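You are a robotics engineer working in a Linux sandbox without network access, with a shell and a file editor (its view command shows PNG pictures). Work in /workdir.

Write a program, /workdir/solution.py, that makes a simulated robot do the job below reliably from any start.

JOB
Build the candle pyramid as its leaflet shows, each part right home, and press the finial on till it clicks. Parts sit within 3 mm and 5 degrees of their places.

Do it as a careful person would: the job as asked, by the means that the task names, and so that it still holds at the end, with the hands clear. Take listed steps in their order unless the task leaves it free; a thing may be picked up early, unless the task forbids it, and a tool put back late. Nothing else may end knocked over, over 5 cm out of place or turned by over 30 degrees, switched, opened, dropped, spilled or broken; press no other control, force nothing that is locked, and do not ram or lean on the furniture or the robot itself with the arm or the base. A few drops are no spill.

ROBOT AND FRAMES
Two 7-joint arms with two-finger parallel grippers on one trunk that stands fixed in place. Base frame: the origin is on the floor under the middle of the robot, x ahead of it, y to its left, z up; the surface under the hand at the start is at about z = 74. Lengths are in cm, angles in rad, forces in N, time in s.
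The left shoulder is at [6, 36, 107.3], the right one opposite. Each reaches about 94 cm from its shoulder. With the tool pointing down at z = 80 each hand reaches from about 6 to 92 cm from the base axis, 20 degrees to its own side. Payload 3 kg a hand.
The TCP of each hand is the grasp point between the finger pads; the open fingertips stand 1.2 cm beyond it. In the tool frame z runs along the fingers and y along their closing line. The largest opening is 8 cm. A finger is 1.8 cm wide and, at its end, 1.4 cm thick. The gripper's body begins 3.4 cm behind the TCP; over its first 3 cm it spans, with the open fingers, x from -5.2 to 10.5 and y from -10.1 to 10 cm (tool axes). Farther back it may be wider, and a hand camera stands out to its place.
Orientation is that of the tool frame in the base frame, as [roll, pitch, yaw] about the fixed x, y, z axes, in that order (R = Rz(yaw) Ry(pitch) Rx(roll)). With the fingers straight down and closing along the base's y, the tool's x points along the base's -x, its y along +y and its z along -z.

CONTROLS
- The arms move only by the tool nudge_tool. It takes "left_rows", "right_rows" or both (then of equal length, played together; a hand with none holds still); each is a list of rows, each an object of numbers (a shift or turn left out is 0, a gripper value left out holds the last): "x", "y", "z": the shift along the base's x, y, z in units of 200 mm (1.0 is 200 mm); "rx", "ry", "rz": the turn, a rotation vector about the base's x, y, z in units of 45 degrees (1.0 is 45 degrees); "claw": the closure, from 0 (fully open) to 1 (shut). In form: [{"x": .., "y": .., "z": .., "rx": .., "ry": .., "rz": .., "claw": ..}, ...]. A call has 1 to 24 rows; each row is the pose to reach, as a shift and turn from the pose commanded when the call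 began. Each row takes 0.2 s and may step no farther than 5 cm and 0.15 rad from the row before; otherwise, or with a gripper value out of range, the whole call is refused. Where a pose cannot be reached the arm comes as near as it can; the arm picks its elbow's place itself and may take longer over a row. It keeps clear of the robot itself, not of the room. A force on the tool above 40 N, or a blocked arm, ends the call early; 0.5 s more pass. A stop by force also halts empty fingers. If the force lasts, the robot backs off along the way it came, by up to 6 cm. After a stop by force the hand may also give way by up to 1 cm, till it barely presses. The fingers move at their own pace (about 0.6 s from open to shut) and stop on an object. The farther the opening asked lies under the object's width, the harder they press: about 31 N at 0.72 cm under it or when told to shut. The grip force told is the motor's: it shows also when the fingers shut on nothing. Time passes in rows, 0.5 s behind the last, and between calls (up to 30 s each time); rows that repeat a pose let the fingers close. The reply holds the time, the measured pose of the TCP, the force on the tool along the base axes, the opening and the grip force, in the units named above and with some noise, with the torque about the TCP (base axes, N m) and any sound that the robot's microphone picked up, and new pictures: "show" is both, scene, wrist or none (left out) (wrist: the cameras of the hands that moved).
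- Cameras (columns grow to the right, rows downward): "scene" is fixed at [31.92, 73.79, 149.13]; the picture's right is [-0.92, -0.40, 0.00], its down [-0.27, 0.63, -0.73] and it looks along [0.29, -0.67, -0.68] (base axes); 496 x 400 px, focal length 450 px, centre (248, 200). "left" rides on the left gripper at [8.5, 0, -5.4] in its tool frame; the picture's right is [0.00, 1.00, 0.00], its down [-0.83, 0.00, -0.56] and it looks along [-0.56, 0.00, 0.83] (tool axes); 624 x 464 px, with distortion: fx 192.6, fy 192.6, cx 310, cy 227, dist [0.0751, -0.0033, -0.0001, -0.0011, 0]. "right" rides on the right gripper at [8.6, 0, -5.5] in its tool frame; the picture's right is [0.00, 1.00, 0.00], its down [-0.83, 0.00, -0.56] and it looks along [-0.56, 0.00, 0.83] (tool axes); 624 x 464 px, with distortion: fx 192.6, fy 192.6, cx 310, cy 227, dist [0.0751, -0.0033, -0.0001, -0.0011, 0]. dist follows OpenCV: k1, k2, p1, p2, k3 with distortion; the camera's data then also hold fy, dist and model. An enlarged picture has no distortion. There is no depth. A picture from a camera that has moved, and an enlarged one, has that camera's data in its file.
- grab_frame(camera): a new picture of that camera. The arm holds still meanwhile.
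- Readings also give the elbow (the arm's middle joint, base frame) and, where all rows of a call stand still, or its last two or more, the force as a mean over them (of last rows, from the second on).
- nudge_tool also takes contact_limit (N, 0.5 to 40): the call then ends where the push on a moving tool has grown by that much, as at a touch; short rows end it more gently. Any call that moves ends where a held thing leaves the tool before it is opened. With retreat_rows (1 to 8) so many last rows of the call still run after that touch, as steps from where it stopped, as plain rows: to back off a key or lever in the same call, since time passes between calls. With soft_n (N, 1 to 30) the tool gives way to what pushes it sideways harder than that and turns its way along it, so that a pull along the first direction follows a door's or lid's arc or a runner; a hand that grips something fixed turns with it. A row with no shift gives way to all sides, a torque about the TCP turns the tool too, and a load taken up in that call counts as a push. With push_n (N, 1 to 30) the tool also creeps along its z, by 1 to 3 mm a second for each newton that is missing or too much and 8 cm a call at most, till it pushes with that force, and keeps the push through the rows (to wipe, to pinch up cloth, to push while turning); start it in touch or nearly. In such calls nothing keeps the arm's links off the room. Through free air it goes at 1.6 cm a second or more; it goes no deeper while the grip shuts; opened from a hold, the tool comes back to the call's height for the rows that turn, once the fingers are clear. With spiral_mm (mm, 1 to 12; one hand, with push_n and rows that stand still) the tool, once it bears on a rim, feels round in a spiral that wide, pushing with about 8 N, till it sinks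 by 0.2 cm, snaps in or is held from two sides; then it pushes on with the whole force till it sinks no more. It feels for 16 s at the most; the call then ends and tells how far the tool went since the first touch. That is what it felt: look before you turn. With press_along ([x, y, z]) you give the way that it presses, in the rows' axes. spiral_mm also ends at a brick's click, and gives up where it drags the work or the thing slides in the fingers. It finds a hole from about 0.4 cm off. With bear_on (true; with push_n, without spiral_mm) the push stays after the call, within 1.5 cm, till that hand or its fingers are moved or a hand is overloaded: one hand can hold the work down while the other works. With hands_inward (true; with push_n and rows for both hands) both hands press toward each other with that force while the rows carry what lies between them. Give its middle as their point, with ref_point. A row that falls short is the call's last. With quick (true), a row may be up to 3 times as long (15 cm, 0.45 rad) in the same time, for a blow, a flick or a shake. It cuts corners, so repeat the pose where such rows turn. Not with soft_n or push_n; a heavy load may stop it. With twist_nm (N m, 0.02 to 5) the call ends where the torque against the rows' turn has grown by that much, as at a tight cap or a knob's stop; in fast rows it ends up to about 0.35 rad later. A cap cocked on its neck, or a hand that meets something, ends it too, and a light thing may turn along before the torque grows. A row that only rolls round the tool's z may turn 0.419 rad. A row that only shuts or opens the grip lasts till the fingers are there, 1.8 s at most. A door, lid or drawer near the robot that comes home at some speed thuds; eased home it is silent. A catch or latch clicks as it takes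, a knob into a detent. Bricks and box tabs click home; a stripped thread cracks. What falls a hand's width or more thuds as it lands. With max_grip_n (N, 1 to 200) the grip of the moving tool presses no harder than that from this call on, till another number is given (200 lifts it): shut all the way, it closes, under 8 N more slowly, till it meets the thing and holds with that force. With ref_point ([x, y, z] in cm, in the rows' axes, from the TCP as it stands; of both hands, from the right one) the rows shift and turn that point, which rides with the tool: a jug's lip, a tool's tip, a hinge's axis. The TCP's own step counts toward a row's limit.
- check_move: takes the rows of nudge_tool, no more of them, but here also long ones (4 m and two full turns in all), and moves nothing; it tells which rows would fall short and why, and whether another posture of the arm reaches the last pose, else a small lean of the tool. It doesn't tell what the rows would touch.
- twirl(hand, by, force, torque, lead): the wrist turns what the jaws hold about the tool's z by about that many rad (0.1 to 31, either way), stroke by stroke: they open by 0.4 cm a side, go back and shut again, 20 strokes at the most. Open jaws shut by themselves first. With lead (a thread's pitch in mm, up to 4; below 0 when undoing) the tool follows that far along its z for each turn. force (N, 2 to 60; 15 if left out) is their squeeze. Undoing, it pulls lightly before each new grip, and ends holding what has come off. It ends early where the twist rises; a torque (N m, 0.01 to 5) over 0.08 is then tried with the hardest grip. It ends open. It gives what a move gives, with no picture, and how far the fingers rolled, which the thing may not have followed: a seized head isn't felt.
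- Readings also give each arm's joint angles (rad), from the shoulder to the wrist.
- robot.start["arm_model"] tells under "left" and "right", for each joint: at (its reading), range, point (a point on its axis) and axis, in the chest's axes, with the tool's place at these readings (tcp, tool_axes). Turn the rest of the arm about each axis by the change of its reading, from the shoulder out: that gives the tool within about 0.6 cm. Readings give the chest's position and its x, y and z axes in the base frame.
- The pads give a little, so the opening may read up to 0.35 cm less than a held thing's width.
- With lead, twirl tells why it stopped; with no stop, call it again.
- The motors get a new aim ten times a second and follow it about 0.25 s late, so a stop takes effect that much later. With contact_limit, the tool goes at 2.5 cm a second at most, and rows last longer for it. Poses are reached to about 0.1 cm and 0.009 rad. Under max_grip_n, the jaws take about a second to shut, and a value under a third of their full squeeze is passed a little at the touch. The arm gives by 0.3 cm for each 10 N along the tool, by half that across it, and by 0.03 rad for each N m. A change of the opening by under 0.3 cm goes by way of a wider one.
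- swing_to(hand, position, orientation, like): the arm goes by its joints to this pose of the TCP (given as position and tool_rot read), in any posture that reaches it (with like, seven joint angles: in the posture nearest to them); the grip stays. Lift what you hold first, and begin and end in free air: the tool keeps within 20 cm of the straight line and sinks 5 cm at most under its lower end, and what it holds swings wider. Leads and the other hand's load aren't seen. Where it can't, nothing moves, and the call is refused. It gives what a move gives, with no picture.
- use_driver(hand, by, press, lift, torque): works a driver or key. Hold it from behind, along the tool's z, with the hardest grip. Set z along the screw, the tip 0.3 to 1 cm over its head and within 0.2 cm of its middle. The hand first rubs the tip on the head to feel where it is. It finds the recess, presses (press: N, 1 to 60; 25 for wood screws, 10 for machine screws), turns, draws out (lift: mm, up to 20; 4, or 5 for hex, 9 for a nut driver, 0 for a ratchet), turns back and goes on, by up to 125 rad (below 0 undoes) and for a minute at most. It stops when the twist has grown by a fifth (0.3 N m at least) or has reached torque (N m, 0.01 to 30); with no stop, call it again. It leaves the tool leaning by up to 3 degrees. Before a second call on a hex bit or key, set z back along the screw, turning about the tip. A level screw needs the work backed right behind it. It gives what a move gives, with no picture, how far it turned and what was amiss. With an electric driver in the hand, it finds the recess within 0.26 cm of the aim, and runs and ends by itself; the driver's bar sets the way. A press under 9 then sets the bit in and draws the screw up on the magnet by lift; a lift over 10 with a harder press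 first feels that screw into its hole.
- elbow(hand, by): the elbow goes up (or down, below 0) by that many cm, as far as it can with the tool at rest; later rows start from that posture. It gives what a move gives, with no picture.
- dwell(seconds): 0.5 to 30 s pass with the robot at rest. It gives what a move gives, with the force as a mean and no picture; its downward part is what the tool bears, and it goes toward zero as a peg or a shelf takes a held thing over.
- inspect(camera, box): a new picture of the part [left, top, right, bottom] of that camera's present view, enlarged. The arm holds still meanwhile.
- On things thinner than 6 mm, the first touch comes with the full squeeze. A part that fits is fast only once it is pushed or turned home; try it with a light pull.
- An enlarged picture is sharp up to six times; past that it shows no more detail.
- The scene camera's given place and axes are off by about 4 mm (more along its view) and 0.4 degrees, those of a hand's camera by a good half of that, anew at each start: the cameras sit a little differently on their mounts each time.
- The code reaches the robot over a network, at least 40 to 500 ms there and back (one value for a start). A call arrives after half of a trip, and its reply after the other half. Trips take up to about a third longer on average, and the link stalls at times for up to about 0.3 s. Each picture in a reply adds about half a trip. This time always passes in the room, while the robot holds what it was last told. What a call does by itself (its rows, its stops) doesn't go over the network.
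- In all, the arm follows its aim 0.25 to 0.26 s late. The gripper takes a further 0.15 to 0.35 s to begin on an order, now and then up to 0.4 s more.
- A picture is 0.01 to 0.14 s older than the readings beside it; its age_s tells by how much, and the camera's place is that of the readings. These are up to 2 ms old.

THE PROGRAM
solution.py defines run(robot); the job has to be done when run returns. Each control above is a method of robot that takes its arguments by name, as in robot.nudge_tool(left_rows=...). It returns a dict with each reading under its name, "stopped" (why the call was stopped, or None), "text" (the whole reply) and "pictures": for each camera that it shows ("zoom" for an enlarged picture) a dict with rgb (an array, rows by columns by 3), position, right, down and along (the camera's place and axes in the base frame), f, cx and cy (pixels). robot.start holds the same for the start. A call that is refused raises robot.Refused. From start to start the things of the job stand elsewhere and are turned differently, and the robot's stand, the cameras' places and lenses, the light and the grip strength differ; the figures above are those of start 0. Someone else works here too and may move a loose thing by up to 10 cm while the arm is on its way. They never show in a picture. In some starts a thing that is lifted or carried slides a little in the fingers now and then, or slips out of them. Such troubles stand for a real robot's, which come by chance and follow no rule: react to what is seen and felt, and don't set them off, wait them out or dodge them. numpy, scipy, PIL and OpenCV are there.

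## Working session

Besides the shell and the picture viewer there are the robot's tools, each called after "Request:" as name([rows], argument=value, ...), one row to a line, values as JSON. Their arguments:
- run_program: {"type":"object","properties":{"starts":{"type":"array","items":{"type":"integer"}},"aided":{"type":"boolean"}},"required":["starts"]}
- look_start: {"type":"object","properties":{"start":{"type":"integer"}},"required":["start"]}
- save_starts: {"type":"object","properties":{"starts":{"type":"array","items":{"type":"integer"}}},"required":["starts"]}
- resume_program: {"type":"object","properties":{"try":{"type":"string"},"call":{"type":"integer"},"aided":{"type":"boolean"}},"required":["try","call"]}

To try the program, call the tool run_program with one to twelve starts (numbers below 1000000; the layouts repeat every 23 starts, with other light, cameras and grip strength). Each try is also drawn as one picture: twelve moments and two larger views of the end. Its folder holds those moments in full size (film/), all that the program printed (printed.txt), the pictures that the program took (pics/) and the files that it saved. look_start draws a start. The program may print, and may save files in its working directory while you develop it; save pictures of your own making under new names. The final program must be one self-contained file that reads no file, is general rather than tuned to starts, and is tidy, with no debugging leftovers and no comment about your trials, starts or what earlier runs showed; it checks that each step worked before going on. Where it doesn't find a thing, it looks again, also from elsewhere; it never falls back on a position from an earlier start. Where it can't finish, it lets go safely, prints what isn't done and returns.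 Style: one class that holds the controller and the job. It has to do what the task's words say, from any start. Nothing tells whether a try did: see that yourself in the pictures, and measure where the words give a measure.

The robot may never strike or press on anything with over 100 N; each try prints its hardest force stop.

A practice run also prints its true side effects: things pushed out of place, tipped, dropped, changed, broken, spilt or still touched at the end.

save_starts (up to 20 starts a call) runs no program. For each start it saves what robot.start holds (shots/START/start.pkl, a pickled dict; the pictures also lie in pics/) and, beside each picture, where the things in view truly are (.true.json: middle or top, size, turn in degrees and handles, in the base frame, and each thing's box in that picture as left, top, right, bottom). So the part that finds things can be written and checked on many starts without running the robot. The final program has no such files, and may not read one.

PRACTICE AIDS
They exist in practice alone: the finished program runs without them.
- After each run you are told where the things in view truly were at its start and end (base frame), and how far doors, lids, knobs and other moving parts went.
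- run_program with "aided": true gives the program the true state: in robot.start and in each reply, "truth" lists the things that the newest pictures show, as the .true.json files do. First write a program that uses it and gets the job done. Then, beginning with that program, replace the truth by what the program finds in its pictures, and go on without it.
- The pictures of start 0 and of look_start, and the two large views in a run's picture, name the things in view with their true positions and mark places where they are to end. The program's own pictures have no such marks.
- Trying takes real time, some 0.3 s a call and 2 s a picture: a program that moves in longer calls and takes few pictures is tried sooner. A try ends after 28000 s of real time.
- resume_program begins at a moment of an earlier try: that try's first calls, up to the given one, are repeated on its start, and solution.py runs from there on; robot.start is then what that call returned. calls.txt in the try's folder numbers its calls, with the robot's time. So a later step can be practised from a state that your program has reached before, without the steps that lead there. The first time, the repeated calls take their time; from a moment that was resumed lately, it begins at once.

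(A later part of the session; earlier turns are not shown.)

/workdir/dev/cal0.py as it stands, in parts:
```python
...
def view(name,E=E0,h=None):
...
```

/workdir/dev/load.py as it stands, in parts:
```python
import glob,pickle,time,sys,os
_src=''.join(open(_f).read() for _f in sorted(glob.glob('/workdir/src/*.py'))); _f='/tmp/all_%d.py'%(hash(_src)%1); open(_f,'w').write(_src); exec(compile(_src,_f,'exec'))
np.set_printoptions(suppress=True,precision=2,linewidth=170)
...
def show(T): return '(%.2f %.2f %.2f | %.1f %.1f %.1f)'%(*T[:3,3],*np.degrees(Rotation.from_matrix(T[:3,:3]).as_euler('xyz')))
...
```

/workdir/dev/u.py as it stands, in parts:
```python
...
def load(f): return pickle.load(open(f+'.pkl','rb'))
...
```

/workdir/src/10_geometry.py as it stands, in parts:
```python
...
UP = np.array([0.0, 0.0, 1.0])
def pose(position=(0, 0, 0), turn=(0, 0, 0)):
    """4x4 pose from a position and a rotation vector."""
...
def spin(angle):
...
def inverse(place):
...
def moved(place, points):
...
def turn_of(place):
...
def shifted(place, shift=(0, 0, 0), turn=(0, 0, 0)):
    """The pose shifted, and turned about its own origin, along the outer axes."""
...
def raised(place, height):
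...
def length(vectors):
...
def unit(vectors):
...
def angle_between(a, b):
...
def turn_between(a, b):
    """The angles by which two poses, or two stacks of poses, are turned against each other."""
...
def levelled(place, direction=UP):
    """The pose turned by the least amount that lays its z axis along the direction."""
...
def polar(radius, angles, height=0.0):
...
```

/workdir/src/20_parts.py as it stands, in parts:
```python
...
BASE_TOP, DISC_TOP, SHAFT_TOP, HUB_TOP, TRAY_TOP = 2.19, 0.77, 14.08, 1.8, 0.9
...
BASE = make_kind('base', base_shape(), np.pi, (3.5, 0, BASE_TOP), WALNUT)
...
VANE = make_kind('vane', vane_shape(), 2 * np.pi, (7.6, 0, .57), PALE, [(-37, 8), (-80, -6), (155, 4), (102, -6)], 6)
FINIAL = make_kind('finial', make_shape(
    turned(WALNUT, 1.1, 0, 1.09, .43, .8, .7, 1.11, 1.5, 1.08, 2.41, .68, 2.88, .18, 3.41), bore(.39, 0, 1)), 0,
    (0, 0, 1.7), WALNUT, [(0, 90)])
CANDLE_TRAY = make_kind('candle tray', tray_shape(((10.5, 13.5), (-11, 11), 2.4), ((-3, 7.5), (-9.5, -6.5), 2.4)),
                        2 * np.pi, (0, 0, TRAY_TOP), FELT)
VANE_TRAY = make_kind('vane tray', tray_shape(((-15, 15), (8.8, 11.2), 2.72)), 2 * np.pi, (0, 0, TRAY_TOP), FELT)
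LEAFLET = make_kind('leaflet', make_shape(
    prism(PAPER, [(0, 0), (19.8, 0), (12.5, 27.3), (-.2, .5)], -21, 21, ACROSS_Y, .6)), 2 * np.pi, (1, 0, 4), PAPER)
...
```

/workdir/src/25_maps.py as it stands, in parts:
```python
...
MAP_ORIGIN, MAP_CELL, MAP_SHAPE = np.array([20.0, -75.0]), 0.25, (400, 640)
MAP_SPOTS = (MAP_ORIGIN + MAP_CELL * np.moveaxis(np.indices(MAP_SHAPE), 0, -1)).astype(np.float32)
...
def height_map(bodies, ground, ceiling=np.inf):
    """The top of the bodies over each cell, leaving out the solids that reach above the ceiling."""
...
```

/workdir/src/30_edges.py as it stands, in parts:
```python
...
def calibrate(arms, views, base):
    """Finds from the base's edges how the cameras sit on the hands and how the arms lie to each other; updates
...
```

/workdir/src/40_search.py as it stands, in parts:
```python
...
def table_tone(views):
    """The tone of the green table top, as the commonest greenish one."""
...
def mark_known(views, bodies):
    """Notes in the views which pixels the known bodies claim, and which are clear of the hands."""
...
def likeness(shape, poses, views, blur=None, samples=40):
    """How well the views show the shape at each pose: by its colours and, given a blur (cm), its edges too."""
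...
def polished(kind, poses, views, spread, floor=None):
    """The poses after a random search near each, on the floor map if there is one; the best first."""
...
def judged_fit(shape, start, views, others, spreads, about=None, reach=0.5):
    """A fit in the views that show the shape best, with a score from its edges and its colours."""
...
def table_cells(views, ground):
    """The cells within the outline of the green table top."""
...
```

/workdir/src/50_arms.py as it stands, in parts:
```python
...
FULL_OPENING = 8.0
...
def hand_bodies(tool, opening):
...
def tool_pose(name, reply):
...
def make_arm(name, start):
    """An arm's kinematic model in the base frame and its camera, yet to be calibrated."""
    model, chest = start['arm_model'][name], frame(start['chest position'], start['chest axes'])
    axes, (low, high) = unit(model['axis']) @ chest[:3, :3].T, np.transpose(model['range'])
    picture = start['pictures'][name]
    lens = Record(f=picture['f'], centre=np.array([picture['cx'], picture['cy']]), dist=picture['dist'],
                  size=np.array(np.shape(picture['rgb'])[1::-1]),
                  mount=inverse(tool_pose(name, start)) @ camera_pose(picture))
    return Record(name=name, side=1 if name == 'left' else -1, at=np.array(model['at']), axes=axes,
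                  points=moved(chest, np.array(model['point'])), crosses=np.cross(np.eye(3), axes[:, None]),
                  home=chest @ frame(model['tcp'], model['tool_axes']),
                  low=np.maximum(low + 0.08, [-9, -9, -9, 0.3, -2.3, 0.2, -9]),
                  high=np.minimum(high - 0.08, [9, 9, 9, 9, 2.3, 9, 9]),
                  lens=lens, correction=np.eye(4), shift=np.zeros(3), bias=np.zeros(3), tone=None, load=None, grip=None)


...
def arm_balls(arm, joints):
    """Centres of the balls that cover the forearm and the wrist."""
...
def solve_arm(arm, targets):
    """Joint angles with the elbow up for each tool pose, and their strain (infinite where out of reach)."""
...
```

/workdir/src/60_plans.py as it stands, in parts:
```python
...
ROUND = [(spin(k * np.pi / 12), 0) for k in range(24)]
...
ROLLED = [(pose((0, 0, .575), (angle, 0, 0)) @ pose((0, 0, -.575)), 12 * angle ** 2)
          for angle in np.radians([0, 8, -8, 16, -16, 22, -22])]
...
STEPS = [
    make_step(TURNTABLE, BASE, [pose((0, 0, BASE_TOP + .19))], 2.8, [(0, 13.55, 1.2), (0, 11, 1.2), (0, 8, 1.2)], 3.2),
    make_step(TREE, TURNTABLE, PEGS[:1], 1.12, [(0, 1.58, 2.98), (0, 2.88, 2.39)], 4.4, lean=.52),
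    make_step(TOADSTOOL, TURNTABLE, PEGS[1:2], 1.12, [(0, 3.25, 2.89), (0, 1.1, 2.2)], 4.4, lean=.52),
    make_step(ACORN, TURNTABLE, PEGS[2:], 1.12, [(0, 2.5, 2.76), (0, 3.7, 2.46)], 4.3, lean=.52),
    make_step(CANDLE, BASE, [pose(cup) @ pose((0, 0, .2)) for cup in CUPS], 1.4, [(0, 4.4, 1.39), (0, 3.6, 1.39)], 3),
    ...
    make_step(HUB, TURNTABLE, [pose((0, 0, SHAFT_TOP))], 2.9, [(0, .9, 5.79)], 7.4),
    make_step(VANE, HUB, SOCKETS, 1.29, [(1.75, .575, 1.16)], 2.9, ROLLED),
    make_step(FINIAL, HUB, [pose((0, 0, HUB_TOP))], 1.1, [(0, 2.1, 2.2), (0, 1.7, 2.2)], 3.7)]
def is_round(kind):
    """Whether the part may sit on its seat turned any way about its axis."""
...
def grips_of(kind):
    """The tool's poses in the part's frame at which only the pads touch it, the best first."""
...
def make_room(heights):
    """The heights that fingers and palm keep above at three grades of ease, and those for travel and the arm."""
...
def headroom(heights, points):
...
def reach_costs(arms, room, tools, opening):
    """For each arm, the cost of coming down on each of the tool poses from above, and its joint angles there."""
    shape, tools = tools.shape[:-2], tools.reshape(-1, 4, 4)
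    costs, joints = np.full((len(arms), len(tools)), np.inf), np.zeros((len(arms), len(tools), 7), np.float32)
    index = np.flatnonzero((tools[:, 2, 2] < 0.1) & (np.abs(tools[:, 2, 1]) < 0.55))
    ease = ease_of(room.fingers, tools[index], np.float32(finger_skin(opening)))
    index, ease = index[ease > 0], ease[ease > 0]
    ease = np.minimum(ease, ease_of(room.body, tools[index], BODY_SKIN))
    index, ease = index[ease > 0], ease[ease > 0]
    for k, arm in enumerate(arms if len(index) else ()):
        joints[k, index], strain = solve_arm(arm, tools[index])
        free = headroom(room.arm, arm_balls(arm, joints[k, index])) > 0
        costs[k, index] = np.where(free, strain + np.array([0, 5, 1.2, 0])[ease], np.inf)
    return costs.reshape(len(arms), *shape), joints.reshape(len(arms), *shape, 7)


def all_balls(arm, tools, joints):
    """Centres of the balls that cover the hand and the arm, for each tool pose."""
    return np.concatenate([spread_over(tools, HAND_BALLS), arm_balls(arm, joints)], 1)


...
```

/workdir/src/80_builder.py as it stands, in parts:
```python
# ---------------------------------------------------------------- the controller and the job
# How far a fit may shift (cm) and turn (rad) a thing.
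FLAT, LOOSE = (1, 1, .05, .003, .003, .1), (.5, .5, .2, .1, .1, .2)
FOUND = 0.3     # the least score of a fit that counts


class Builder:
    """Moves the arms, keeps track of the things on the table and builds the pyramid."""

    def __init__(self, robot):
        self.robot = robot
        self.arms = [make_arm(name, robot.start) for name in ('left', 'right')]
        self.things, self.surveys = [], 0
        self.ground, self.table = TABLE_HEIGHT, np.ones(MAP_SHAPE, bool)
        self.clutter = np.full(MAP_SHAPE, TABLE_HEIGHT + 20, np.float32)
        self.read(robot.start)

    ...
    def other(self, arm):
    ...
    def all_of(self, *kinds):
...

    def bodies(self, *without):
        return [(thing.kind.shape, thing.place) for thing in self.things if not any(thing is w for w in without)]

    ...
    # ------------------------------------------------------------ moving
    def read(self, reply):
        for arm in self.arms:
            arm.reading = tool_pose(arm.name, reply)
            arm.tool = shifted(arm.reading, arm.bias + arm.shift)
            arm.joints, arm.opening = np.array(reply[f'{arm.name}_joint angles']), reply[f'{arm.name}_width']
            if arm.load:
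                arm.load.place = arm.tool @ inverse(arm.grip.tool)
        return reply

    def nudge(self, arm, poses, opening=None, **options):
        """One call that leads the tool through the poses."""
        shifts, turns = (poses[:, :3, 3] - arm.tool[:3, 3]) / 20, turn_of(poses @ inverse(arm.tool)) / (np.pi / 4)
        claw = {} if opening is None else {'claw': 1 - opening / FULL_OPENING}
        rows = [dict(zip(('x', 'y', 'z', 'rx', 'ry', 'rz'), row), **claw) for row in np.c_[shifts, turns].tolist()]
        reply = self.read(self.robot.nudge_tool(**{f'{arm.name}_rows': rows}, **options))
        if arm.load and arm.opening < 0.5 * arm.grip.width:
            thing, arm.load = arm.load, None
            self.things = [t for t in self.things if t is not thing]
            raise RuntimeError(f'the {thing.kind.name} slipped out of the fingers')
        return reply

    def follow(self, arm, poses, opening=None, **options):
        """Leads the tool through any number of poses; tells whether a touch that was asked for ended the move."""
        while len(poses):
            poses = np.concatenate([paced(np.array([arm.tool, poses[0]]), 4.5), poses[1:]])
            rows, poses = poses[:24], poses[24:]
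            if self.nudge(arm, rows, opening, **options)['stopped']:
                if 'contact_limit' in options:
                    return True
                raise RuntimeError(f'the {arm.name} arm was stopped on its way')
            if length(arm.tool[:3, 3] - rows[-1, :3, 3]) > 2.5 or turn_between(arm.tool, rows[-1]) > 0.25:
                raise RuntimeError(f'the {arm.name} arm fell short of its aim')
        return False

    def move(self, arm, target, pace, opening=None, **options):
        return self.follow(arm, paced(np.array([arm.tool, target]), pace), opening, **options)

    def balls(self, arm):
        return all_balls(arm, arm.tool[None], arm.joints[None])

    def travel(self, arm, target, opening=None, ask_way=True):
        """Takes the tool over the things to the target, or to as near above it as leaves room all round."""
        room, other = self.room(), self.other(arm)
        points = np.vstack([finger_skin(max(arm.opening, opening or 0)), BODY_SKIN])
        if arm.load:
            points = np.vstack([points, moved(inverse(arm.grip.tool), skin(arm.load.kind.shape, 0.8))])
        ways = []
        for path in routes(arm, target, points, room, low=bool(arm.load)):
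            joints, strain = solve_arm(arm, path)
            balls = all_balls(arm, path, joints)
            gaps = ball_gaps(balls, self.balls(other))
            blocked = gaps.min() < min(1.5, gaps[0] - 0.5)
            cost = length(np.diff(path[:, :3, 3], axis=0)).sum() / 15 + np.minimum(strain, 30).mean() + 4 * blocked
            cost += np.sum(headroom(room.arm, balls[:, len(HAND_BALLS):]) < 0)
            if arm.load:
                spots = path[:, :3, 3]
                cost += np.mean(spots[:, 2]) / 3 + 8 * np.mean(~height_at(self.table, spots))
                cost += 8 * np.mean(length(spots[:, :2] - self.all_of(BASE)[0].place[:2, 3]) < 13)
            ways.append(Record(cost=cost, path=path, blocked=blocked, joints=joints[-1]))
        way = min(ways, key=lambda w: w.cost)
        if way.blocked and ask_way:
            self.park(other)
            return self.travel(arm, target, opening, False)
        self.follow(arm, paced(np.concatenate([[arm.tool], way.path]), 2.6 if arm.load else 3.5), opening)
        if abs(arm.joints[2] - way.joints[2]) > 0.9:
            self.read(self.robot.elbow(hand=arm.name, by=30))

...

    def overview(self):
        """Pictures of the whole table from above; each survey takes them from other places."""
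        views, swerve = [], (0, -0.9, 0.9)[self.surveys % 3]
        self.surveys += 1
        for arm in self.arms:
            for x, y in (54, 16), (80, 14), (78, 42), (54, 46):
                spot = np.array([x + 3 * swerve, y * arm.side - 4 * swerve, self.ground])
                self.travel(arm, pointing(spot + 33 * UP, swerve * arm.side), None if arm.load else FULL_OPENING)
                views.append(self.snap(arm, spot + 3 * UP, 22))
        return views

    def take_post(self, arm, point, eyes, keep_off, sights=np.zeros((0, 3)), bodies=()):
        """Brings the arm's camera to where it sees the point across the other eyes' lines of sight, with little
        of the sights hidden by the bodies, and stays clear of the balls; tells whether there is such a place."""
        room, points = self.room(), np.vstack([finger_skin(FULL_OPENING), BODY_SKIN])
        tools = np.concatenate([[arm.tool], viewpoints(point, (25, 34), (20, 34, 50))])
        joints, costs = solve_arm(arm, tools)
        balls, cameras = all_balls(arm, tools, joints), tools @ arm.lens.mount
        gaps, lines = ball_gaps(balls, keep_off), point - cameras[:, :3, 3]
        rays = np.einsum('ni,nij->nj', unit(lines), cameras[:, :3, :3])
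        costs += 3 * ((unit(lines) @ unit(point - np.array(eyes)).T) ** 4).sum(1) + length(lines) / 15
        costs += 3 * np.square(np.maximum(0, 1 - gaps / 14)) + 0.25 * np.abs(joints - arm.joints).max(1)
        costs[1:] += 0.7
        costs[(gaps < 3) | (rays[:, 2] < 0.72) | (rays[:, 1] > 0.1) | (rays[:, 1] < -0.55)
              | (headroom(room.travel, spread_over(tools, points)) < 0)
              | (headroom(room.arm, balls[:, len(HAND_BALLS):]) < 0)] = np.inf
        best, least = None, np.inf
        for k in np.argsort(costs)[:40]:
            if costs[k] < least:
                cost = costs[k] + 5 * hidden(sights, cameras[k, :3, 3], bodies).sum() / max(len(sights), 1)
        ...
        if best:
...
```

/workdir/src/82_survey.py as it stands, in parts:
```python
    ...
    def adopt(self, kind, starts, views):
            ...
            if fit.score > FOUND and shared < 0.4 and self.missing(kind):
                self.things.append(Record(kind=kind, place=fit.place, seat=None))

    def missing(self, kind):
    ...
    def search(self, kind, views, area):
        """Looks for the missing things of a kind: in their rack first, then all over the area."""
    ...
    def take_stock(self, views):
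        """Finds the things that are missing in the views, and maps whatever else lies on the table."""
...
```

```bash
cd /workdir && python - <<'E'
import re
def sub(f,a,b):
    s=open(f).read(); assert s.count(a)==1,(f,a,s.count(a)); open(f,'w').write(s.replace(a,b))
sub('src/60_plans.py',"[(1.75, .575, 1.16)], 2.9, ROLLED)","[(2.15, .575, 1.16)], 2.6, ROLLED)")
sub('src/60_plans.py','''def all_balls(arm, tools, joints):''','''def handling(arms, room, kind, places, grips, seated=False):
    """By arm, pose of the part and grip: the least cost of having the hand there, and the aspect that gives it."""
    count = np.sum(kind.aspect_costs[:len(ROUND)] == 0) if seated else None
    tools = np.array(places)[:, None, None] @ kind.aspects[:count, None] @ np.array([grip.tool for grip in grips])
    costs = reach_costs(arms, room, tools, kind.opening) + kind.aspect_costs[:count, None]
    return costs.min(2), costs.argmin(2)


def resting_places(kind, heights, table, centre):
    """Poses in which the part can be laid down on open spots away from the centre."""
    level = cv2.morphologyEx(heights, cv2.MORPH_GRADIENT, np.ones((3, 3))) < 0.1
    level &= table & (heights < heights.min() + TRAY_TOP + 0.3)
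    space = MAP_CELL * cv2.distanceTransform(np.uint8(level), cv2.DIST_L2, 5) - kind.shape.radius
    space[(space < 0.5) | (length(MAP_SPOTS - centre[:2]) < 18 + kind.shape.radius)] = -np.inf
    cells = {np.argmax(np.minimum(space, 5) - 0.12 * length(MAP_SPOTS - (60, y))) for y in (30, 0, -30)}
    places = []
    for cell, rest in itertools.product([c for c in cells if space.flat[c] > 0], kind.rests[bool(kind.slots):]):
        for k in range(1 if is_round(kind) and abs(rest[2, 2]) > 0.99 else 8):
            attitude = spin(k * np.pi / 4) @ rest @ pose(-kind.shape.middle)
            height = heights.flat[cell] - moved(attitude, kind.shape.hull)[:, 2].min()
            places.append(shifted(attitude, (*MAP_SPOTS.reshape(-1, 2)[cell], height)))
    return places


def all_balls(arm, tools, joints):''')
sub('src/60_plans.py','''"""For each arm, the cost of coming down on each of the tool poses from above, and its joint angles there."""
    shape, tools = tools.shape[:-2], tools.reshape(-1, 4, 4)
    costs, joints = np.full((len(arms), len(tools)), np.inf), np.zeros((len(arms), len(tools), 7), np.float32)
''','''"""For each arm, the cost of coming down on each of the tool poses from above."""
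    shape, tools = tools.shape[:-2], tools.reshape(-1, 4, 4)
    costs = np.full((len(arms), len(tools)), np.inf)
''')
sub('src/60_plans.py','''        joints[k, index], strain = solve_arm(arm, tools[index])
        free = headroom(room.arm, arm_balls(arm, joints[k, index])) > 0
        costs[k, index] = np.where(free, strain + np.array([0, 5, 1.2, 0])[ease], np.inf)
    return costs.reshape(len(arms), *shape), joints.reshape(len(arms), *shape, 7)''','''        joints, strain = solve_arm(arm, tools[index])
        free = headroom(room.arm, arm_balls(arm, joints)) > 0
        costs[k, index] = np.where(free, strain + np.array([0, 5, 1.2, 0])[ease], np.inf)
        for failed in arm.failures:
            costs[k] += 3 * np.exp(-length(tools[:, :3, 3] - failed[:3, 3]) / 3 - turn_between(tools, failed) / 0.6)
    return costs.reshape(len(arms), *shape)''')
sub('src/50_arms.py',"tone=None, load=None, grip=None)","tone=None,\n                  play=np.zeros(3), load=None, grip=None, failures=[])")
sub('src/80_builder.py','''# How far a fit may shift (cm) and turn (rad) a thing.
FLAT, LOOSE = (1, 1, .05, .003, .003, .1), (.5, .5, .2, .1, .1, .2)
FOUND = 0.3     # the least score of a fit that counts
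''','''# How far a fit may shift (cm) and turn (rad) a thing.
FLAT, LOOSE = (1, 1, .05, .003, .003, .1), (.5, .5, .2, .1, .1, .2)
SEATED, HELD = (.2, .2, .05, .015, .015, .06), (.3, .1, .3, .03, .15, .03)
FOUND, SURE = 0.3, 0.45     # the score of a fit that counts, and of one that needs no second search
EASY, REGRIP = 11, 6        # the cost of a move that needs no alternative, and of laying a part down on the way
TOUCH = 5                   # the force (N) that ends a careful move
''')
sub('src/80_builder.py',"self.things, self.surveys = [], 0","self.things, self.surveys, self.clicks = [], 0, 0")
sub('src/80_builder.py','''    def bodies(self, *without):''','''    def loose(self, *kinds):
        return [thing for thing in self.all_of(*kinds) if thing.seat is None]

    def riders(self, carrier):
        return [thing for thing in self.things if thing.kind.carrier is carrier.kind and thing.seat is not None]

    def carrier(self, kind):
        return self.all_of(kind.carrier)[0]

    def holder(self, thing):
        return next((arm for arm in self.arms if arm.load is thing), None)

    def centre(self):
        return self.all_of(BASE)[0].place[:3, 3]

    def bodies(self, *without):''')
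sub('src/80_builder.py',"length(spots[:, :2] - self.all_of(BASE)[0].place[:2, 3]) < 13","length((spots - self.centre())[:, :2]) < 13")
s=open('src/80_builder.py').read()
a=s.index("    def read(self, reply):"); b=s.index("    def follow(")
s=s[:a]+'''    def read(self, reply):
        self.clicks += 'click' in reply.get('text', '')
        for arm in self.arms:
            arm.reading = tool_pose(arm.name, reply)
            arm.tool = shifted(arm.reading, arm.bias + arm.shift)
            arm.joints, arm.opening = np.array(reply[f'{arm.name}_joint angles']), reply[f'{arm.name}_width']
            if arm.load:
                arm.load.place = arm.tool @ inverse(arm.grip.tool)
        return reply

    def command(self, arm, steps, opening=None, **options):
        """One call with rows of a shift (cm) and a turn (rad) each; notices when a held part is lost."""
        claw = {} if opening is None else {'claw': 1 - opening / FULL_OPENING}
        steps = steps / np.repeat([20, np.pi / 4], 3)
        rows = [dict(zip(('x', 'y', 'z', 'rx', 'ry', 'rz'), step), **claw) for step in steps.tolist()]
        reply = self.read(self.robot.nudge_tool(**{f'{arm.name}_rows': rows}, **options))
        for hand in self.arms:
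            if hand.load and (hand.opening < 0.5 * hand.grip.width or 'left the tool' in str(reply['stopped'])):
                thing, hand.load = hand.load, None
                self.forget(thing)
                raise RuntimeError(f'the {thing.kind.name} slipped out of the fingers')
        return reply

    def stay(self, arm, rows, opening=None, **options):
        return self.command(arm, np.zeros((rows, 6)), opening, **options)

    def nudge(self, arm, poses, opening=None, **options):
        """Leads the tool through the poses in one call. The arm lands a little off at random, so only half of
        its last small miss is made up for."""
        steps = np.c_[poses[:, :3, 3] - arm.tool[:3, 3] + arm.play, turn_of(poses @ inverse(arm.tool))]
        reply = self.command(arm, steps, opening, **options)
        miss = arm.tool[:3, 3] - poses[-1, :3, 3]
        arm.play = 0.5 * miss * (length(miss) < 0.2 and not reply['stopped'])
        return reply

'''+s[b:]
s=s.replace('''    def balls(self, arm):''','''    def feel(self, arm, target, pace=0.5):
        """Moves the tool towards the target till it touches something; tells how far (cm) it stays short."""
        self.move(arm, target, pace, contact_limit=TOUCH)
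        return length(arm.tool[:3, 3] - target[:3, 3])

    def balls(self, arm):''')
s=s.replace('''    def overview(self):''','''    def snap_both(self, point, radius):
        return [self.snap(arm, point, radius) for arm in self.arms]

    def overview(self):''')
s=s.replace("costs += 3 * ((unit(lines)","costs += 4 * ((unit(lines)")
open('src/80_builder.py','w').write(s)
E
cat >> src/82_survey.py <<'E'

    def first_look(self, views):
        """Finds the table and the base, and calibrates the cameras on the base: from afar, then from near."""
        for arm in self.arms:
            arm.tone = table_tone([view for view in views if view.arm is arm])
        mark_known(views, [])
        self.things, self.table = [], table_cells(views, self.ground)
        self.search(BASE, views, self.table)
        if self.missing(BASE):
            raise RuntimeError('the base is not in sight')
        base = self.things[0]
        base.place = calibrate(self.arms, views, base.place)
        self.take_stock(views)
        point = self.centre() + 3 * UP
        eyes = [point + UP]
        for arm in self.arms * 2:
            self.take_post(arm, point, eyes, self.balls(self.other(arm)))
            views.append(self.snap(arm, point, 11))
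            eyes.append(views[-1].place[:3, 3])
        base.place = calibrate(self.arms, views, base.place)
        self.ground, self.calibrated = base.place[2, 3], True
        for arm in self.arms:
            self.stay(arm, 1)

    def survey(self):
        """Looks the table over and brings all that is known up to date."""
        views = self.overview()
        if not self.calibrated:
            self.first_look(views)
        for thing in self.in_order():
            if not self.holder(thing) and not self.refit(thing, views):
                self.forget(thing)
        if self.missing(BASE):
            mark_known(views, self.bodies())
            self.search(BASE, views, self.table)
        self.take_stock(views)
        if self.missing(BASE):
            raise RuntimeError('the base is not in sight')
        for thing in self.in_order():
            if thing.kind.carrier and not self.holder(thing):
                self.note_seat(thing, 2.0)

    # ------------------------------------------------------------ keeping track
    def in_order(self):
        return [thing for kind in (BASE, CANDLE_TRAY, VANE_TRAY, LEAFLET, *STEPS) for thing in self.all_of(kind)]

    def forget(self, thing):
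        self.things = [t for t in self.things if t is not thing]
        for rider in self.riders(thing):
            rider.seat = None

    def relocate(self, thing, place):
        """Notes a new pose of a thing and of all that sits on it."""
        for rider in self.riders(thing):
            self.relocate(rider, place @ inverse(thing.place) @ rider.place)
        thing.place = place
        arm = self.holder(thing)
        if arm:
            arm.grip = Record(tool=inverse(place) @ arm.tool, width=arm.grip.width, cost=0)

    def find_spin(self, thing, views):
        """Finds how far the turntable or the hub has spun, by its pegs or sockets and the parts on them."""
        riders = [rider for rider in self.riders(thing) if length(rider.kind.seats[0][:2, 3]) > 0]
        angles = np.linspace(-0.5, 0.5, 121) * (2 * np.pi if riders else thing.kind.period)
        turns = np.array([thing.place @ spin(angle) @ inverse(thing.place) for angle in angles])
        mark_known(views, [])
        scores = likeness(thing.kind.key, turns @ thing.place, views, 0.12) - 0.01 * np.abs(angles)
        scores += sum(likeness(rider.kind.shape, turns @ rider.place, views, 0.3) for rider in riders)
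        for body in thing, *riders:
            body.place = turns[scores.argmax()] @ body.place

    def refit(self, thing, views, about=None):
        """Measures a thing anew near its last pose; tells whether it is there."""
        kind, arm, others = thing.kind, self.holder(thing), self.bodies(thing)
        spreads, least = FLAT if kind.shape.radius > 10.5 else LOOSE, FOUND
        if arm:
            spreads, about, least = HELD, arm.tool, FOUND / 2
        elif thing.seat is not None:
            spreads, about, least = SEATED, thing.place if about is None else about, FOUND / 2
            if kind.key:
                self.find_spin(thing, views)
                others = self.bodies(thing)
        fit = judged_fit(kind.shape, thing.place, views, others, spreads, about)
        if fit.score < SURE and thing.seat is None and spreads is not FLAT:
            mark_known(views, others)
            for start in polished(kind, np.array([thing.place] * 5), views, 1.2)[:2]:
                second = judged_fit(kind.shape, start, views, others, spreads, about)
                fit = second if second.score > fit.score + 0.05 else fit
        if fit.score > least:
            self.relocate(thing, fit.place)
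        return fit.score > least

    def must_refit(self, thing, views, about=None):
        if not self.refit(thing, views, about):
            raise RuntimeError(f'the {thing.kind.name} is not where it was expected')

    def note_seat(self, thing, leniency=1.0):
        """Notes whether a part sits right home, and on which seat."""
        kind, thing.seat = thing.kind, None
        if not any(carrier.kind is BASE or carrier.seat is not None for carrier in self.all_of(kind.carrier)):
            return
        for seat in self.free_seats(kind):
            homes = self.carrier(kind).place @ kind.seats[seat] @ kind.aspects[kind.aspect_costs == 0]
            home = homes[turn_between(homes, thing.place).argmin()]
            turn = angle_between(home[:3, 2], thing.place[:3, 2]) if is_round(kind) else turn_between(home, thing.place)
            if length(home[:3, 3] - thing.place[:3, 3]) < 0.25 * leniency and turn < 0.1 * leniency:
                thing.seat = seat
                self.relocate(thing, seated_pose(kind, home, thing.place))
E
cat >> src/60_plans.py <<'E'


def seated_pose(kind, seat, place):
    """The pose on the seat for a part that is now at the place; a round one keeps its spin."""
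    if not is_round(kind):
        return seat
    return shifted(levelled(place, seat[:3, 2]), seat[:3, 3] - place[:3, 3])
E
cat > src/84_moves.py <<'E'

    # ------------------------------------------------------------ choosing the next move
    def free_seats(self, kind):
        return [seat for seat in range(len(kind.seats)) if all(thing.seat != seat for thing in self.all_of(kind))]

    def best_move(self, thing, room, places, onward=0.0, seats=None):
        """The cheapest arm and grip to take the part to one of the places, each with the cost that is still to
        come there; a held part keeps its grip."""
        kind, holder = thing.kind, self.holder(thing)
        arms, grips = ([holder], [holder.grip]) if holder else (self.arms, grips_of(kind))
        best = Record(cost=np.inf)
        for first in range(0, len(grips) if len(places) else 0, 8):
            chunk = grips[first:first + 8]
            if chunk[0].cost + 1.5 > best.cost:
                break
            takes, taken = np.zeros((2, 1, 1, 1), int) if holder else handling(arms, room, kind, [thing.place], chunk)
            if np.isfinite(takes).any():
                puts, put = handling(arms, room, kind, places, chunk, seats is not None)
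                costs = takes + puts + np.reshape(onward, (-1, 1)) + [grip.cost for grip in chunk]
                a, p, g = np.unravel_index(costs.argmin(), costs.shape)
                if costs[a, p, g] < best.cost:
                    best = Record(cost=costs[a, p, g], thing=thing, arm=arms[a], grip=chunk[g], seat=seats and seats[p],
                                  aspect=kind.aspects[taken[a, 0, g]], goal=places[p] @ kind.aspects[put[a, p, g]])
        return best

    def move_home(self, thing):
        seats = self.free_seats(thing.kind)
        places = [self.carrier(thing.kind).place @ thing.kind.seats[seat] for seat in seats]
        return self.best_move(thing, self.room(thing), places, seats=seats)

    def move_aside(self, thing, due=False):
        """A move to an open spot; for a part that is due, to where another grip can take it home."""
        kind, heights = thing.kind, self.heights(thing)
        room, places = make_room(heights), resting_places(kind, heights, self.table, self.centre())
        if not places:
            return Record(cost=np.inf)
        grips = [grip for grip in grips_of(kind) if grip.cost < 3.5]
        regrips = handling(self.arms, room, kind, places, grips)[0] + [grip.cost for grip in grips]
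        onward = np.array([[3 * abs(grip.tool[2, 0]) for grip in grips]])
        if due:
            seats = [self.carrier(kind).place @ kind.seats[seat] for seat in self.free_seats(kind)]
            onward = handling(self.arms, room, kind, seats, grips, True)[0].min(1)
        for _ in range(3):
            values = REGRIP + (regrips + onward[:, None]).min((0, 2))
            onward = np.minimum(onward, (regrips + values[:, None]).min(1))
        return self.best_move(thing, room, places, values)

    def can_take(self, thing, without=(), extra=()):
        """Whether a hand can come down on the part and lift it, were some things gone and some bodies added."""
        kind = thing.kind
        heights = np.maximum(self.heights(thing, *without), height_map(extra, self.ground))
        own = height_map([(kind.shape, thing.place)], 0)
        if np.sum((own > 0) & (heights > own + 1)) > 40:
            return False
        room, grips = make_room(heights), grips_of(kind)
        return any(handling(self.arms, room, kind, [thing.place], grips[first:first + 8])[0].min() < EASY
                   for first in range(0, len(grips), 8))

    def clearing(self, thing):
        """A move that takes the part out of the way or, if it is shut in, one of the parts that shut it in."""
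        middle = moved(thing.place, thing.kind.shape.middle)
        near = [t for t in self.all_of(*STEPS) if t is not thing and (t.seat is None or t.kind is VANE)]
        near.sort(key=lambda t: length((moved(t.place, t.kind.shape.hull) - middle)[:, :2]).min())
        for count, blocker in enumerate([thing, *near[:5]]):
            if self.can_take(thing, near[:count]):
                return self.move_aside(blocker)
        return Record(cost=np.inf)

    def next_move(self, kind):
        """The next move towards seating a part of that kind; those nearest to the pyramid go first."""
        def distance(thing):
            return length((moved(thing.place, thing.kind.mark) - self.centre())[:2])

        things = [arm.load for arm in self.arms if arm.load] or sorted(self.loose(kind), key=distance)
        if not things:
            raise RuntimeError(f'no {kind.name} is in sight')
        if things[0].kind is not kind or things[0].aside:
            return self.move_aside(things[0])
        best = Record(cost=np.inf)
        for plan, thing in itertools.product((self.move_home, lambda t: self.move_aside(t, due=True)), things):
            if best.cost > EASY and (self.holder(thing) or self.can_take(thing)):
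                best = min(best, plan(thing), key=lambda move: move.cost)
        if self.holder(things[0]):
            return best
        if best.cost == np.inf:
            return self.clearing(things[0])
        loose = self.loose(*STEPS)
        for thing in loose if best.seat is not None else ():
            if thing is not best.thing and distance(thing) < 27:
                if not self.can_take(thing, loose, [(kind.shape, best.goal)]):
                    clearing = self.clearing(thing)
                    if clearing.cost < np.inf:
                        return clearing
        return best
E
cat > src/86_job.py <<'E'

    # ------------------------------------------------------------ handling the parts
    def fetch(self, move):
        """Picks the part up, unless it proves to lie elsewhere than planned."""
        arm, thing, kind = move.arm, move.thing, move.thing.kind
        planned, hold = thing.place, move.aspect @ move.grip.tool
        self.travel(arm, raised(planned @ hold, 7), kind.opening)
        for height, pace in (3, 0.5), (0, 0.3):
            self.must_refit(thing, [self.snap(arm, moved(thing.place, kind.shape.middle), kind.shape.radius + 1)])
            tool = thing.place @ hold
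            if length((tool - planned @ hold)[:3, 3]) > 0.8 or turn_between(tool, planned @ hold) > 0.3:
                return
            self.feel(arm, raised(tool, arm.tool[2, 3] - tool[2, 3]))
            if self.feel(arm, raised(tool, height), pace) > 0.6:
                arm.failures.append(tool)
                raise RuntimeError(f'something is in the way of the {kind.name}')
        self.stay(arm, 2, 0)
        if abs(arm.opening + 0.07 - move.grip.width) > 0.33:
            arm.failures.append(tool)
            self.stay(arm, 2, kind.opening)
            raise RuntimeError(f'the fingers did not get a good hold of the {kind.name}')
        hold = (hold if kind.key else move.grip.tool) @ pose(moved(inverse(tool), arm.tool[:3, 3]) * (1, 0, 1))
        arm.load, arm.grip, thing.seat, thing.aside = thing, Record(tool=hold, width=move.grip.width), None, move.aside
        self.move(arm, raised(arm.tool, 3.5), 0.7)
        self.must_refit(thing, [self.snap(arm, moved(thing.place, kind.shape.middle), kind.shape.radius + 1)])

    def let_go(self, arm):
        thing, arm.load = arm.load, None
        self.stay(arm, 2, thing.kind.opening)
        self.feel(arm, raised(arm.tool, 5))

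    def bring(self, arm, place, pace=0.5, play=0.02):
        """Moves the held part towards the place till it touches; turns it only if it is off by more than the play."""
        if turn_between(place, arm.load.place) < play:
            place = shifted(arm.load.place, (place - arm.load.place)[:3, 3])
        return self.feel(arm, place @ arm.grip.tool, pace)

    def lay_down(self, move):
        arm, thing = move.arm, move.thing
        self.travel(arm, raised(move.goal @ arm.grip.tool, 3))
        if self.bring(arm, raised(move.goal, 1.5)) > 0.5:
            raise RuntimeError(f'something is in the way of the {thing.kind.name}')
        self.bring(arm, raised(move.goal, -1), 0.2)
        self.let_go(arm)
        self.must_refit(thing, [self.snap(arm, moved(thing.place, thing.kind.shape.middle), thing.kind.shape.radius + 2)])

    def watch(self, arm, goal):
        """Brings the other hand's camera to where it sees the held part go into its seat."""
        kind, tool = arm.load.kind, goal @ arm.grip.tool
        tools = np.array([arm.tool, raised(tool, kind.depth + 5), tool])
        hover = raised(goal, kind.depth + 0.5)
        sights = np.vstack([moved(place, polar(1.3, np.arange(6) * np.pi / 3, 0.3)) for place in (goal, hover)])
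        bodies = self.bodies(arm.load) + hand_bodies(hover @ arm.grip.tool, arm.opening)
        self.take_post(self.other(arm), hover[:3, 3], [(tool @ arm.lens.mount)[:3, 3]],
                       all_balls(arm, tools, solve_arm(arm, tools)[0]), sights, bodies)

    def height_over(self, arm, goal):
        return moved(inverse(goal), arm.load.place[:3, 3])[2]

    def insert(self, arm, seat):
        """Measures the held part and its seat together and lowers the part in; tells whether it went in."""
        thing, kind = arm.load, arm.load.kind
        carrier = self.carrier(kind)

        def goal(height=0.0):
            return seated_pose(kind, carrier.place @ seat, thing.place) @ pose(height * UP)

        for attempt in range(5):
            if self.bring(arm, goal(kind.depth + 0.6)) > 1:
                return False
            views = self.snap_both(goal(kind.depth + 0.5)[:3, 3], min(kind.shape.radius, 5) + 1)
            self.must_refit(carrier, views, goal())
            self.must_refit(thing, views)
            self.bring(arm, goal(kind.depth + 0.35))
            self.bring(arm, goal(-0.3), 0.14, np.inf)
            if attempt and self.height_over(arm, goal()) > min(kind.depth - 0.45, 0.8):
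                self.stay(arm, 4, push_n=8, spiral_mm=3, press_along=(-goal()[:3, 2]).tolist())
                self.bring(arm, goal(-0.3), 0.14, np.inf)
            if self.height_over(arm, goal()) < min(kind.depth - 0.45, 0.8):
                return True
            self.feel(arm, raised(arm.tool, kind.depth + 0.4 - self.height_over(arm, goal())))
        return False

    def press(self, arm, goal):
        """Presses the finial on, harder and harder till it clicks."""
        for force in 10, 18, 28:
            if not self.clicks:
                self.stay(arm, 8, push_n=force, press_along=(-goal[:3, 2]).tolist())

    def seat(self, move):
        """Carries the held part to its seat, sets it in, and looks whether it sits right home."""
        arm, thing, kind = move.arm, move.thing, move.thing.kind
        carrier = self.carrier(kind)
        seat = inverse(carrier.place) @ move.goal
        self.travel(arm, raised(move.goal @ arm.grip.tool, kind.depth + 3.5))
        self.watch(arm, move.goal)
        self.must_refit(thing, self.snap_both(moved(thing.place, kind.shape.middle), kind.shape.radius + 1))
        self.must_refit(carrier, self.snap_both(moved(carrier.place, carrier.kind.shape.middle),
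                                                carrier.kind.shape.radius + 1))
        goal = seated_pose(kind, carrier.place @ seat, thing.place)
        if length((goal - move.goal)[:3, 3]) > 1 or turn_between(goal, thing.place) > 0.25:
            return
        self.bring(arm, raised(goal, thing.place[2, 3] - goal[2, 3]))
        self.clicks = 0
        if not self.insert(arm, seat):
            arm.failures.append(goal @ arm.grip.tool)
            raise RuntimeError(f'the {kind.name} would not go in')
        if kind is FINIAL:
            self.press(arm, goal)
        elif self.height_over(arm, carrier.place @ seat) > 0.2:
            self.stay(arm, 8, push_n=8, soft_n=2, press_along=(-goal[:3, 2]).tolist())
        self.let_go(arm)
        views = self.snap_both(moved(goal, kind.shape.middle), kind.shape.radius + 2)
        self.must_refit(carrier, views, goal)
        self.relocate(thing, seated_pose(kind, carrier.place @ seat, thing.place))
        if kind.key:
            self.find_spin(thing, views)
        self.must_refit(thing, views)
        self.note_seat(thing)

    # ------------------------------------------------------------ the job
    def due(self):
        """The kinds of part that aren't all home, in the leaflet's order."""
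        return [kind for kind in STEPS if self.free_seats(kind)]

    def advance(self, kind):
        move = self.next_move(kind)
        if move.cost == np.inf:
            raise RuntimeError(f'no grip brings the {kind.name} home')
        if not move.arm.load:
            self.fetch(move)
        elif move.seat is None:
            self.lay_down(move)
        else:
            self.seat(move)

    def build(self):
        """Goes through the steps; after a setback it looks the table over and carries on from what it finds."""
        setbacks, moves = 0, 0
        while setbacks < 14 and moves < 120:
            try:
                for arm in self.arms:
                    self.feel(arm, raised(arm.tool, 4))
                self.survey()
                while self.due() and moves < 120:
                    moves += 1
                    self.advance(self.due()[0])
                break
            except (RuntimeError, self.robot.Refused) as trouble:
                setbacks += 1
                print(f'Setback: {trouble}')
        self.finish()

    def finish(self):
        """Lays down what is still held, takes the hands clear and says what is left undone."""
        for arm in self.arms:
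            try:
                move = self.move_aside(arm.load) if arm.load else None
                if move and move.cost < np.inf:
                    self.lay_down(move)
                self.park(arm)
            except (RuntimeError, self.robot.Refused) as trouble:
                print(f'While taking the hands clear: {trouble}')
        undone = ', '.join(kind.name for kind in self.due())
        print(f'Not done: {undone}.' if undone else 'The pyramid is built.')


def run(robot):
    Builder(robot).build()
E
python - <<'E'
def sub(f,a,b):
    s=open(f).read(); assert s.count(a)==1,(f,a,s.count(a)); open(f,'w').write(s.replace(a,b))
import os; os.chdir('/workdir')
sub('src/80_builder.py',"self.things, self.surveys, self.clicks = [], 0, 0","self.things, self.calibrated, self.surveys, self.clicks = [], False, 0, 0")
sub('src/82_survey.py',"Record(kind=kind, place=fit.place, seat=None)","Record(kind=kind, place=fit.place, seat=None, aside=False)")
sub('src/84_moves.py',"return self.best_move(thing, room, places, values)","return Record(**vars(self.best_move(thing, room, places, values)), aside=not due)")
sub('src/84_moves.py',"return self.best_move(thing, self.room(thing), places, seats=seats)","return Record(**vars(self.best_move(thing, self.room(thing), places, seats=seats)), aside=False)")
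E
cat > dev/mock.py <<'E'
exec(open('/workdir/dev/load.py').read())
KINDS={k.name:k for k in [BASE,VANE_TRAY,CANDLE_TRAY,LEAFLET]+STEPS}
class Fake:
    Refused=ValueError
    def __init__(s,st):
        s.start=pickle.load(open(f'/workdir/shots/{st}/start.pkl','rb')); s.r=dict(s.start); s.arms={h:make_arm(h,s.start) for h in('left','right')}; s.t=0; s.width=1; s.bad=0; s.b=None
    def nudge_tool(s,left_rows=None,right_rows=None,**k):
        h='left' if left_rows else 'right'; rows=left_rows or right_rows; T=tool_pose(h,s.r); last=T; assert len(rows)<=24; Ns=[]
        for r in rows:
            N=shifted(T,20*np.array([r['x'],r['y'],r['z']]),np.pi/4*np.array([r['rx'],r['ry'],r['rz']])); assert length(N[:3,3]-last[:3,3])<=5 and turn_between(N,last)<=.15; last=N; Ns.append(N)
        q,c=solve_arm(s.arms[h],np.array(Ns)); s.bad+=np.isinf(c).sum()
        s.t+=.2*len(rows)+.8
        if 'claw' in r: s.r[h+'_width']=8*(1-r['claw']) or s.width
        s.r[h+'_position']=N[:3,3]; s.r[h+'_tool_rot']=Rotation.from_matrix(N[:3,:3]).as_euler('xyz'); s.r[h+'_joint angles']=q[-1]; s.r['stopped']=None; s.r['text']=''; return s.r
    def elbow(s,**k): return s.r
class Mock(Builder):
    def survey(s):
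        if not s.things:
            d=pickle.load(open(f'/workdir/dev/lay{s.st}.pkl','rb')); s.things=[Record(kind=KINDS[n],place=p,seat=None,aside=False) for n,p in d['things']]; s.clutter=d['clutter']; s.table=d['table']; s.out=[]
        else: raise SystemError
    def snap(s,*a): return None
    def refit(s,t,*a):
        if s.holder(t): s.relocate(t,t.place)
        return True
    def find_spin(s,*a): pass
    def fetch(s,m):
        s.robot.width=m.grip.width-.05; s.out.append('%s%s%s%.0f'%(m.thing.kind.name[:3],m.arm.name[0].upper(),'*' if m.aside else '~' if m.seat is None else '',m.cost)); super().fetch(m)
    def lay_down(s,m): super().lay_down(m); m.thing.place=m.goal
    def take_post(s,*a):
        ok=super().take_post(*a)
        if not ok: s.out[-1]+='?'
        return ok
    def park(s,a): s.out[-1]+='p'; super().park(a)
if __name__=='__main__':
  for st in map(int,sys.argv[1:]):
    t=time.process_time(); b=Mock(Fake(st)); b.st=st
    try: b.build()
    except SystemError: pass
    print(st,'cpu %.0f sim %.0f bad %d'%(time.process_time()-t,b.robot.t,b.robot.bad),*b.out,flush=True)
E
export OMP_NUM_THREADS=1; timeout 550 python dev/mock.py 0
```

```text
Not done: vane, finial.
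0 cpu 56 sim 1605 bad 0 vanL*18 turL0 firL~10 firL2 toaL2 acoR2p canL0p canL0 canL0p canL1 pilL0 pilL0 vanL*15 briR2 hubR0 vanR*14 vanR4 vanL2p vanL*11 vanL*10 vanL*10 vanL*10 vanL*10 vanL*10 vanL*10 vanL*10 vanL*10 vanL*10 vanL*10 vanL*10 vanL*10 vanL*10 vanL*10 vanL*10 vanL*10 vanL*10 vanL*10 vanL*10 vanL*10 vanL*10 vanL*10 vanL*10 vanL*10 vanL*10 vanL*10 vanL*10 vanL*10 vanL*10 vanL*10 vanL*10 vanL*10 vanL*10 vanL*10 vanL*10 vanL*10 vanL*10 vanL*10 vanL*10 vanL*10 vanL*10pp
```

```bash
cd /workdir && python - <<'E'
def sub(f,a,b):
    s=open(f).read(); assert s.count(a)==1,(f,a,s.count(a)); open(f,'w').write(s.replace(a,b))
sub('src/84_moves.py',"if things[0].kind is not kind or things[0].aside:","if self.holder(things[0]) and (things[0].kind is not kind or things[0].aside):")
E
cat > dev/t_take.py <<'E'
exec(open('/workdir/dev/mock.py').read().split("if __name__")[0])
for st in map(int,sys.argv[1:]):
    b=Mock(Fake(st)); b.st=st; b.survey(); o=[]
    for t in b.all_of(*STEPS):
        room=b.room(t); g=grips_of(t.kind); c=handling(b.arms,room,t.kind,[t.place],g)[0][:,0]+[x.cost for x in g]
        if c.min()>3: o.append('%s %s L%.0f R%.0f'%(t.kind.name[:4],show(t.place),*c.min(1)))
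    print(st,*o,sep='\n    ')
print([(k.name,len(grips_of(k))) for k in STEPS])
E
export OMP_NUM_THREADS=1; timeout 550 python dev/t_take.py 0 12 13 14 15 16 17 18 19 20 21 22
```

```text
0
    vane (46.71 -3.84 75.39 | -35.9 7.7 72.5) L4 R4
    fini (51.71 -2.94 75.25 | 91.3 78.7 176.2) Linf Rinf
12
    cand (86.04 34.38 75.12 | -0.7 0.7 0.5) L5 Rinf
    vane (55.56 13.44 75.08 | -36.9 7.3 74.0) L11 R6
    vane (85.74 10.90 75.09 | -36.4 7.4 68.0) Linf Rinf
    toad (92.85 37.32 73.96 | -1.2 0.6 -1.3) Linf Rinf
13
    vane (79.72 -4.76 75.37 | -36.5 7.7 -27.7) Linf Rinf
    vane (84.22 5.83 75.42 | -37.7 8.0 -13.6) Linf Rinf
    toad (88.42 20.71 74.18 | -1.1 1.0 20.0) L4 Rinf
14
    vane (79.63 6.13 75.33 | -36.0 7.5 43.1) L6 Rinf
    fir  (55.00 49.73 74.17 | -0.1 -7.0 12.9) L4 Rinf
15
    vane (83.80 0.60 75.31 | -36.3 7.2 -103.9) Linf Rinf
16
    vane (80.66 10.24 75.51 | -36.2 8.3 -37.7) Linf Rinf
17
    vane (49.49 -8.64 75.20 | -35.6 8.1 -89.9) Linf Rinf
    vane (86.92 12.84 75.12 | -36.4 7.6 66.9) Linf Rinf
18
    vane (49.89 -7.71 76.43 | 0.9 -1.1 -90.6) L5 R3
    vane (81.24 11.02 75.25 | -35.8 7.7 69.7) Linf Rinf
    vane (69.29 -16.82 76.07 | -36.4 7.1 169.1) L6 R4
    fir  (49.63 53.07 75.98 | -157.6 72.2 -73.0) Linf Rinf
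    toad (57.40 53.66 73.98 | 0.1 -0.6 58.5) L7 Rinf
19
    brid (77.88 -34.58 74.70 | -0.5 -3.7 86.0) Linf R5
    vane (60.03 3.95 75.29 | -36.8 7.4 -136.0) L7 R7
20
    vane (77.39 -21.63 76.17 | -37.3 7.4 -109.9) Linf Rinf
    vane (82.02 2.17 75.17 | -36.2 7.6 55.3) Linf Rinf
21
    vane (46.37 15.56 75.24 | -37.2 7.5 -97.9) L7 R7
    vane (49.97 -15.23 76.09 | -36.8 6.6 -82.0) Linf Rinf
    vane (78.01 -9.66 76.08 | -37.9 7.5 -92.6) Linf Rinf
    vane (82.55 7.68 75.19 | -37.1 7.8 -0.4) L7 Rinf
22
    vane (48.76 -3.93 74.98 | -36.2 7.4 101.9) L10 Rinf
    vane (84.71 7.99 75.14 | -36.7 7.8 -105.2) Linf Rinf
    fini (47.93 -8.83 74.86 | 70.5 88.9 170.9) L4 R3
[('turntable', 165), ('fir tree', 132), ('toadstool', 148), ('acorn', 131), ('candle', 152), ('pillar', 117), ('bridge bar', 142), ('hub', 76), ('vane', 112), ('finial', 152)]
```

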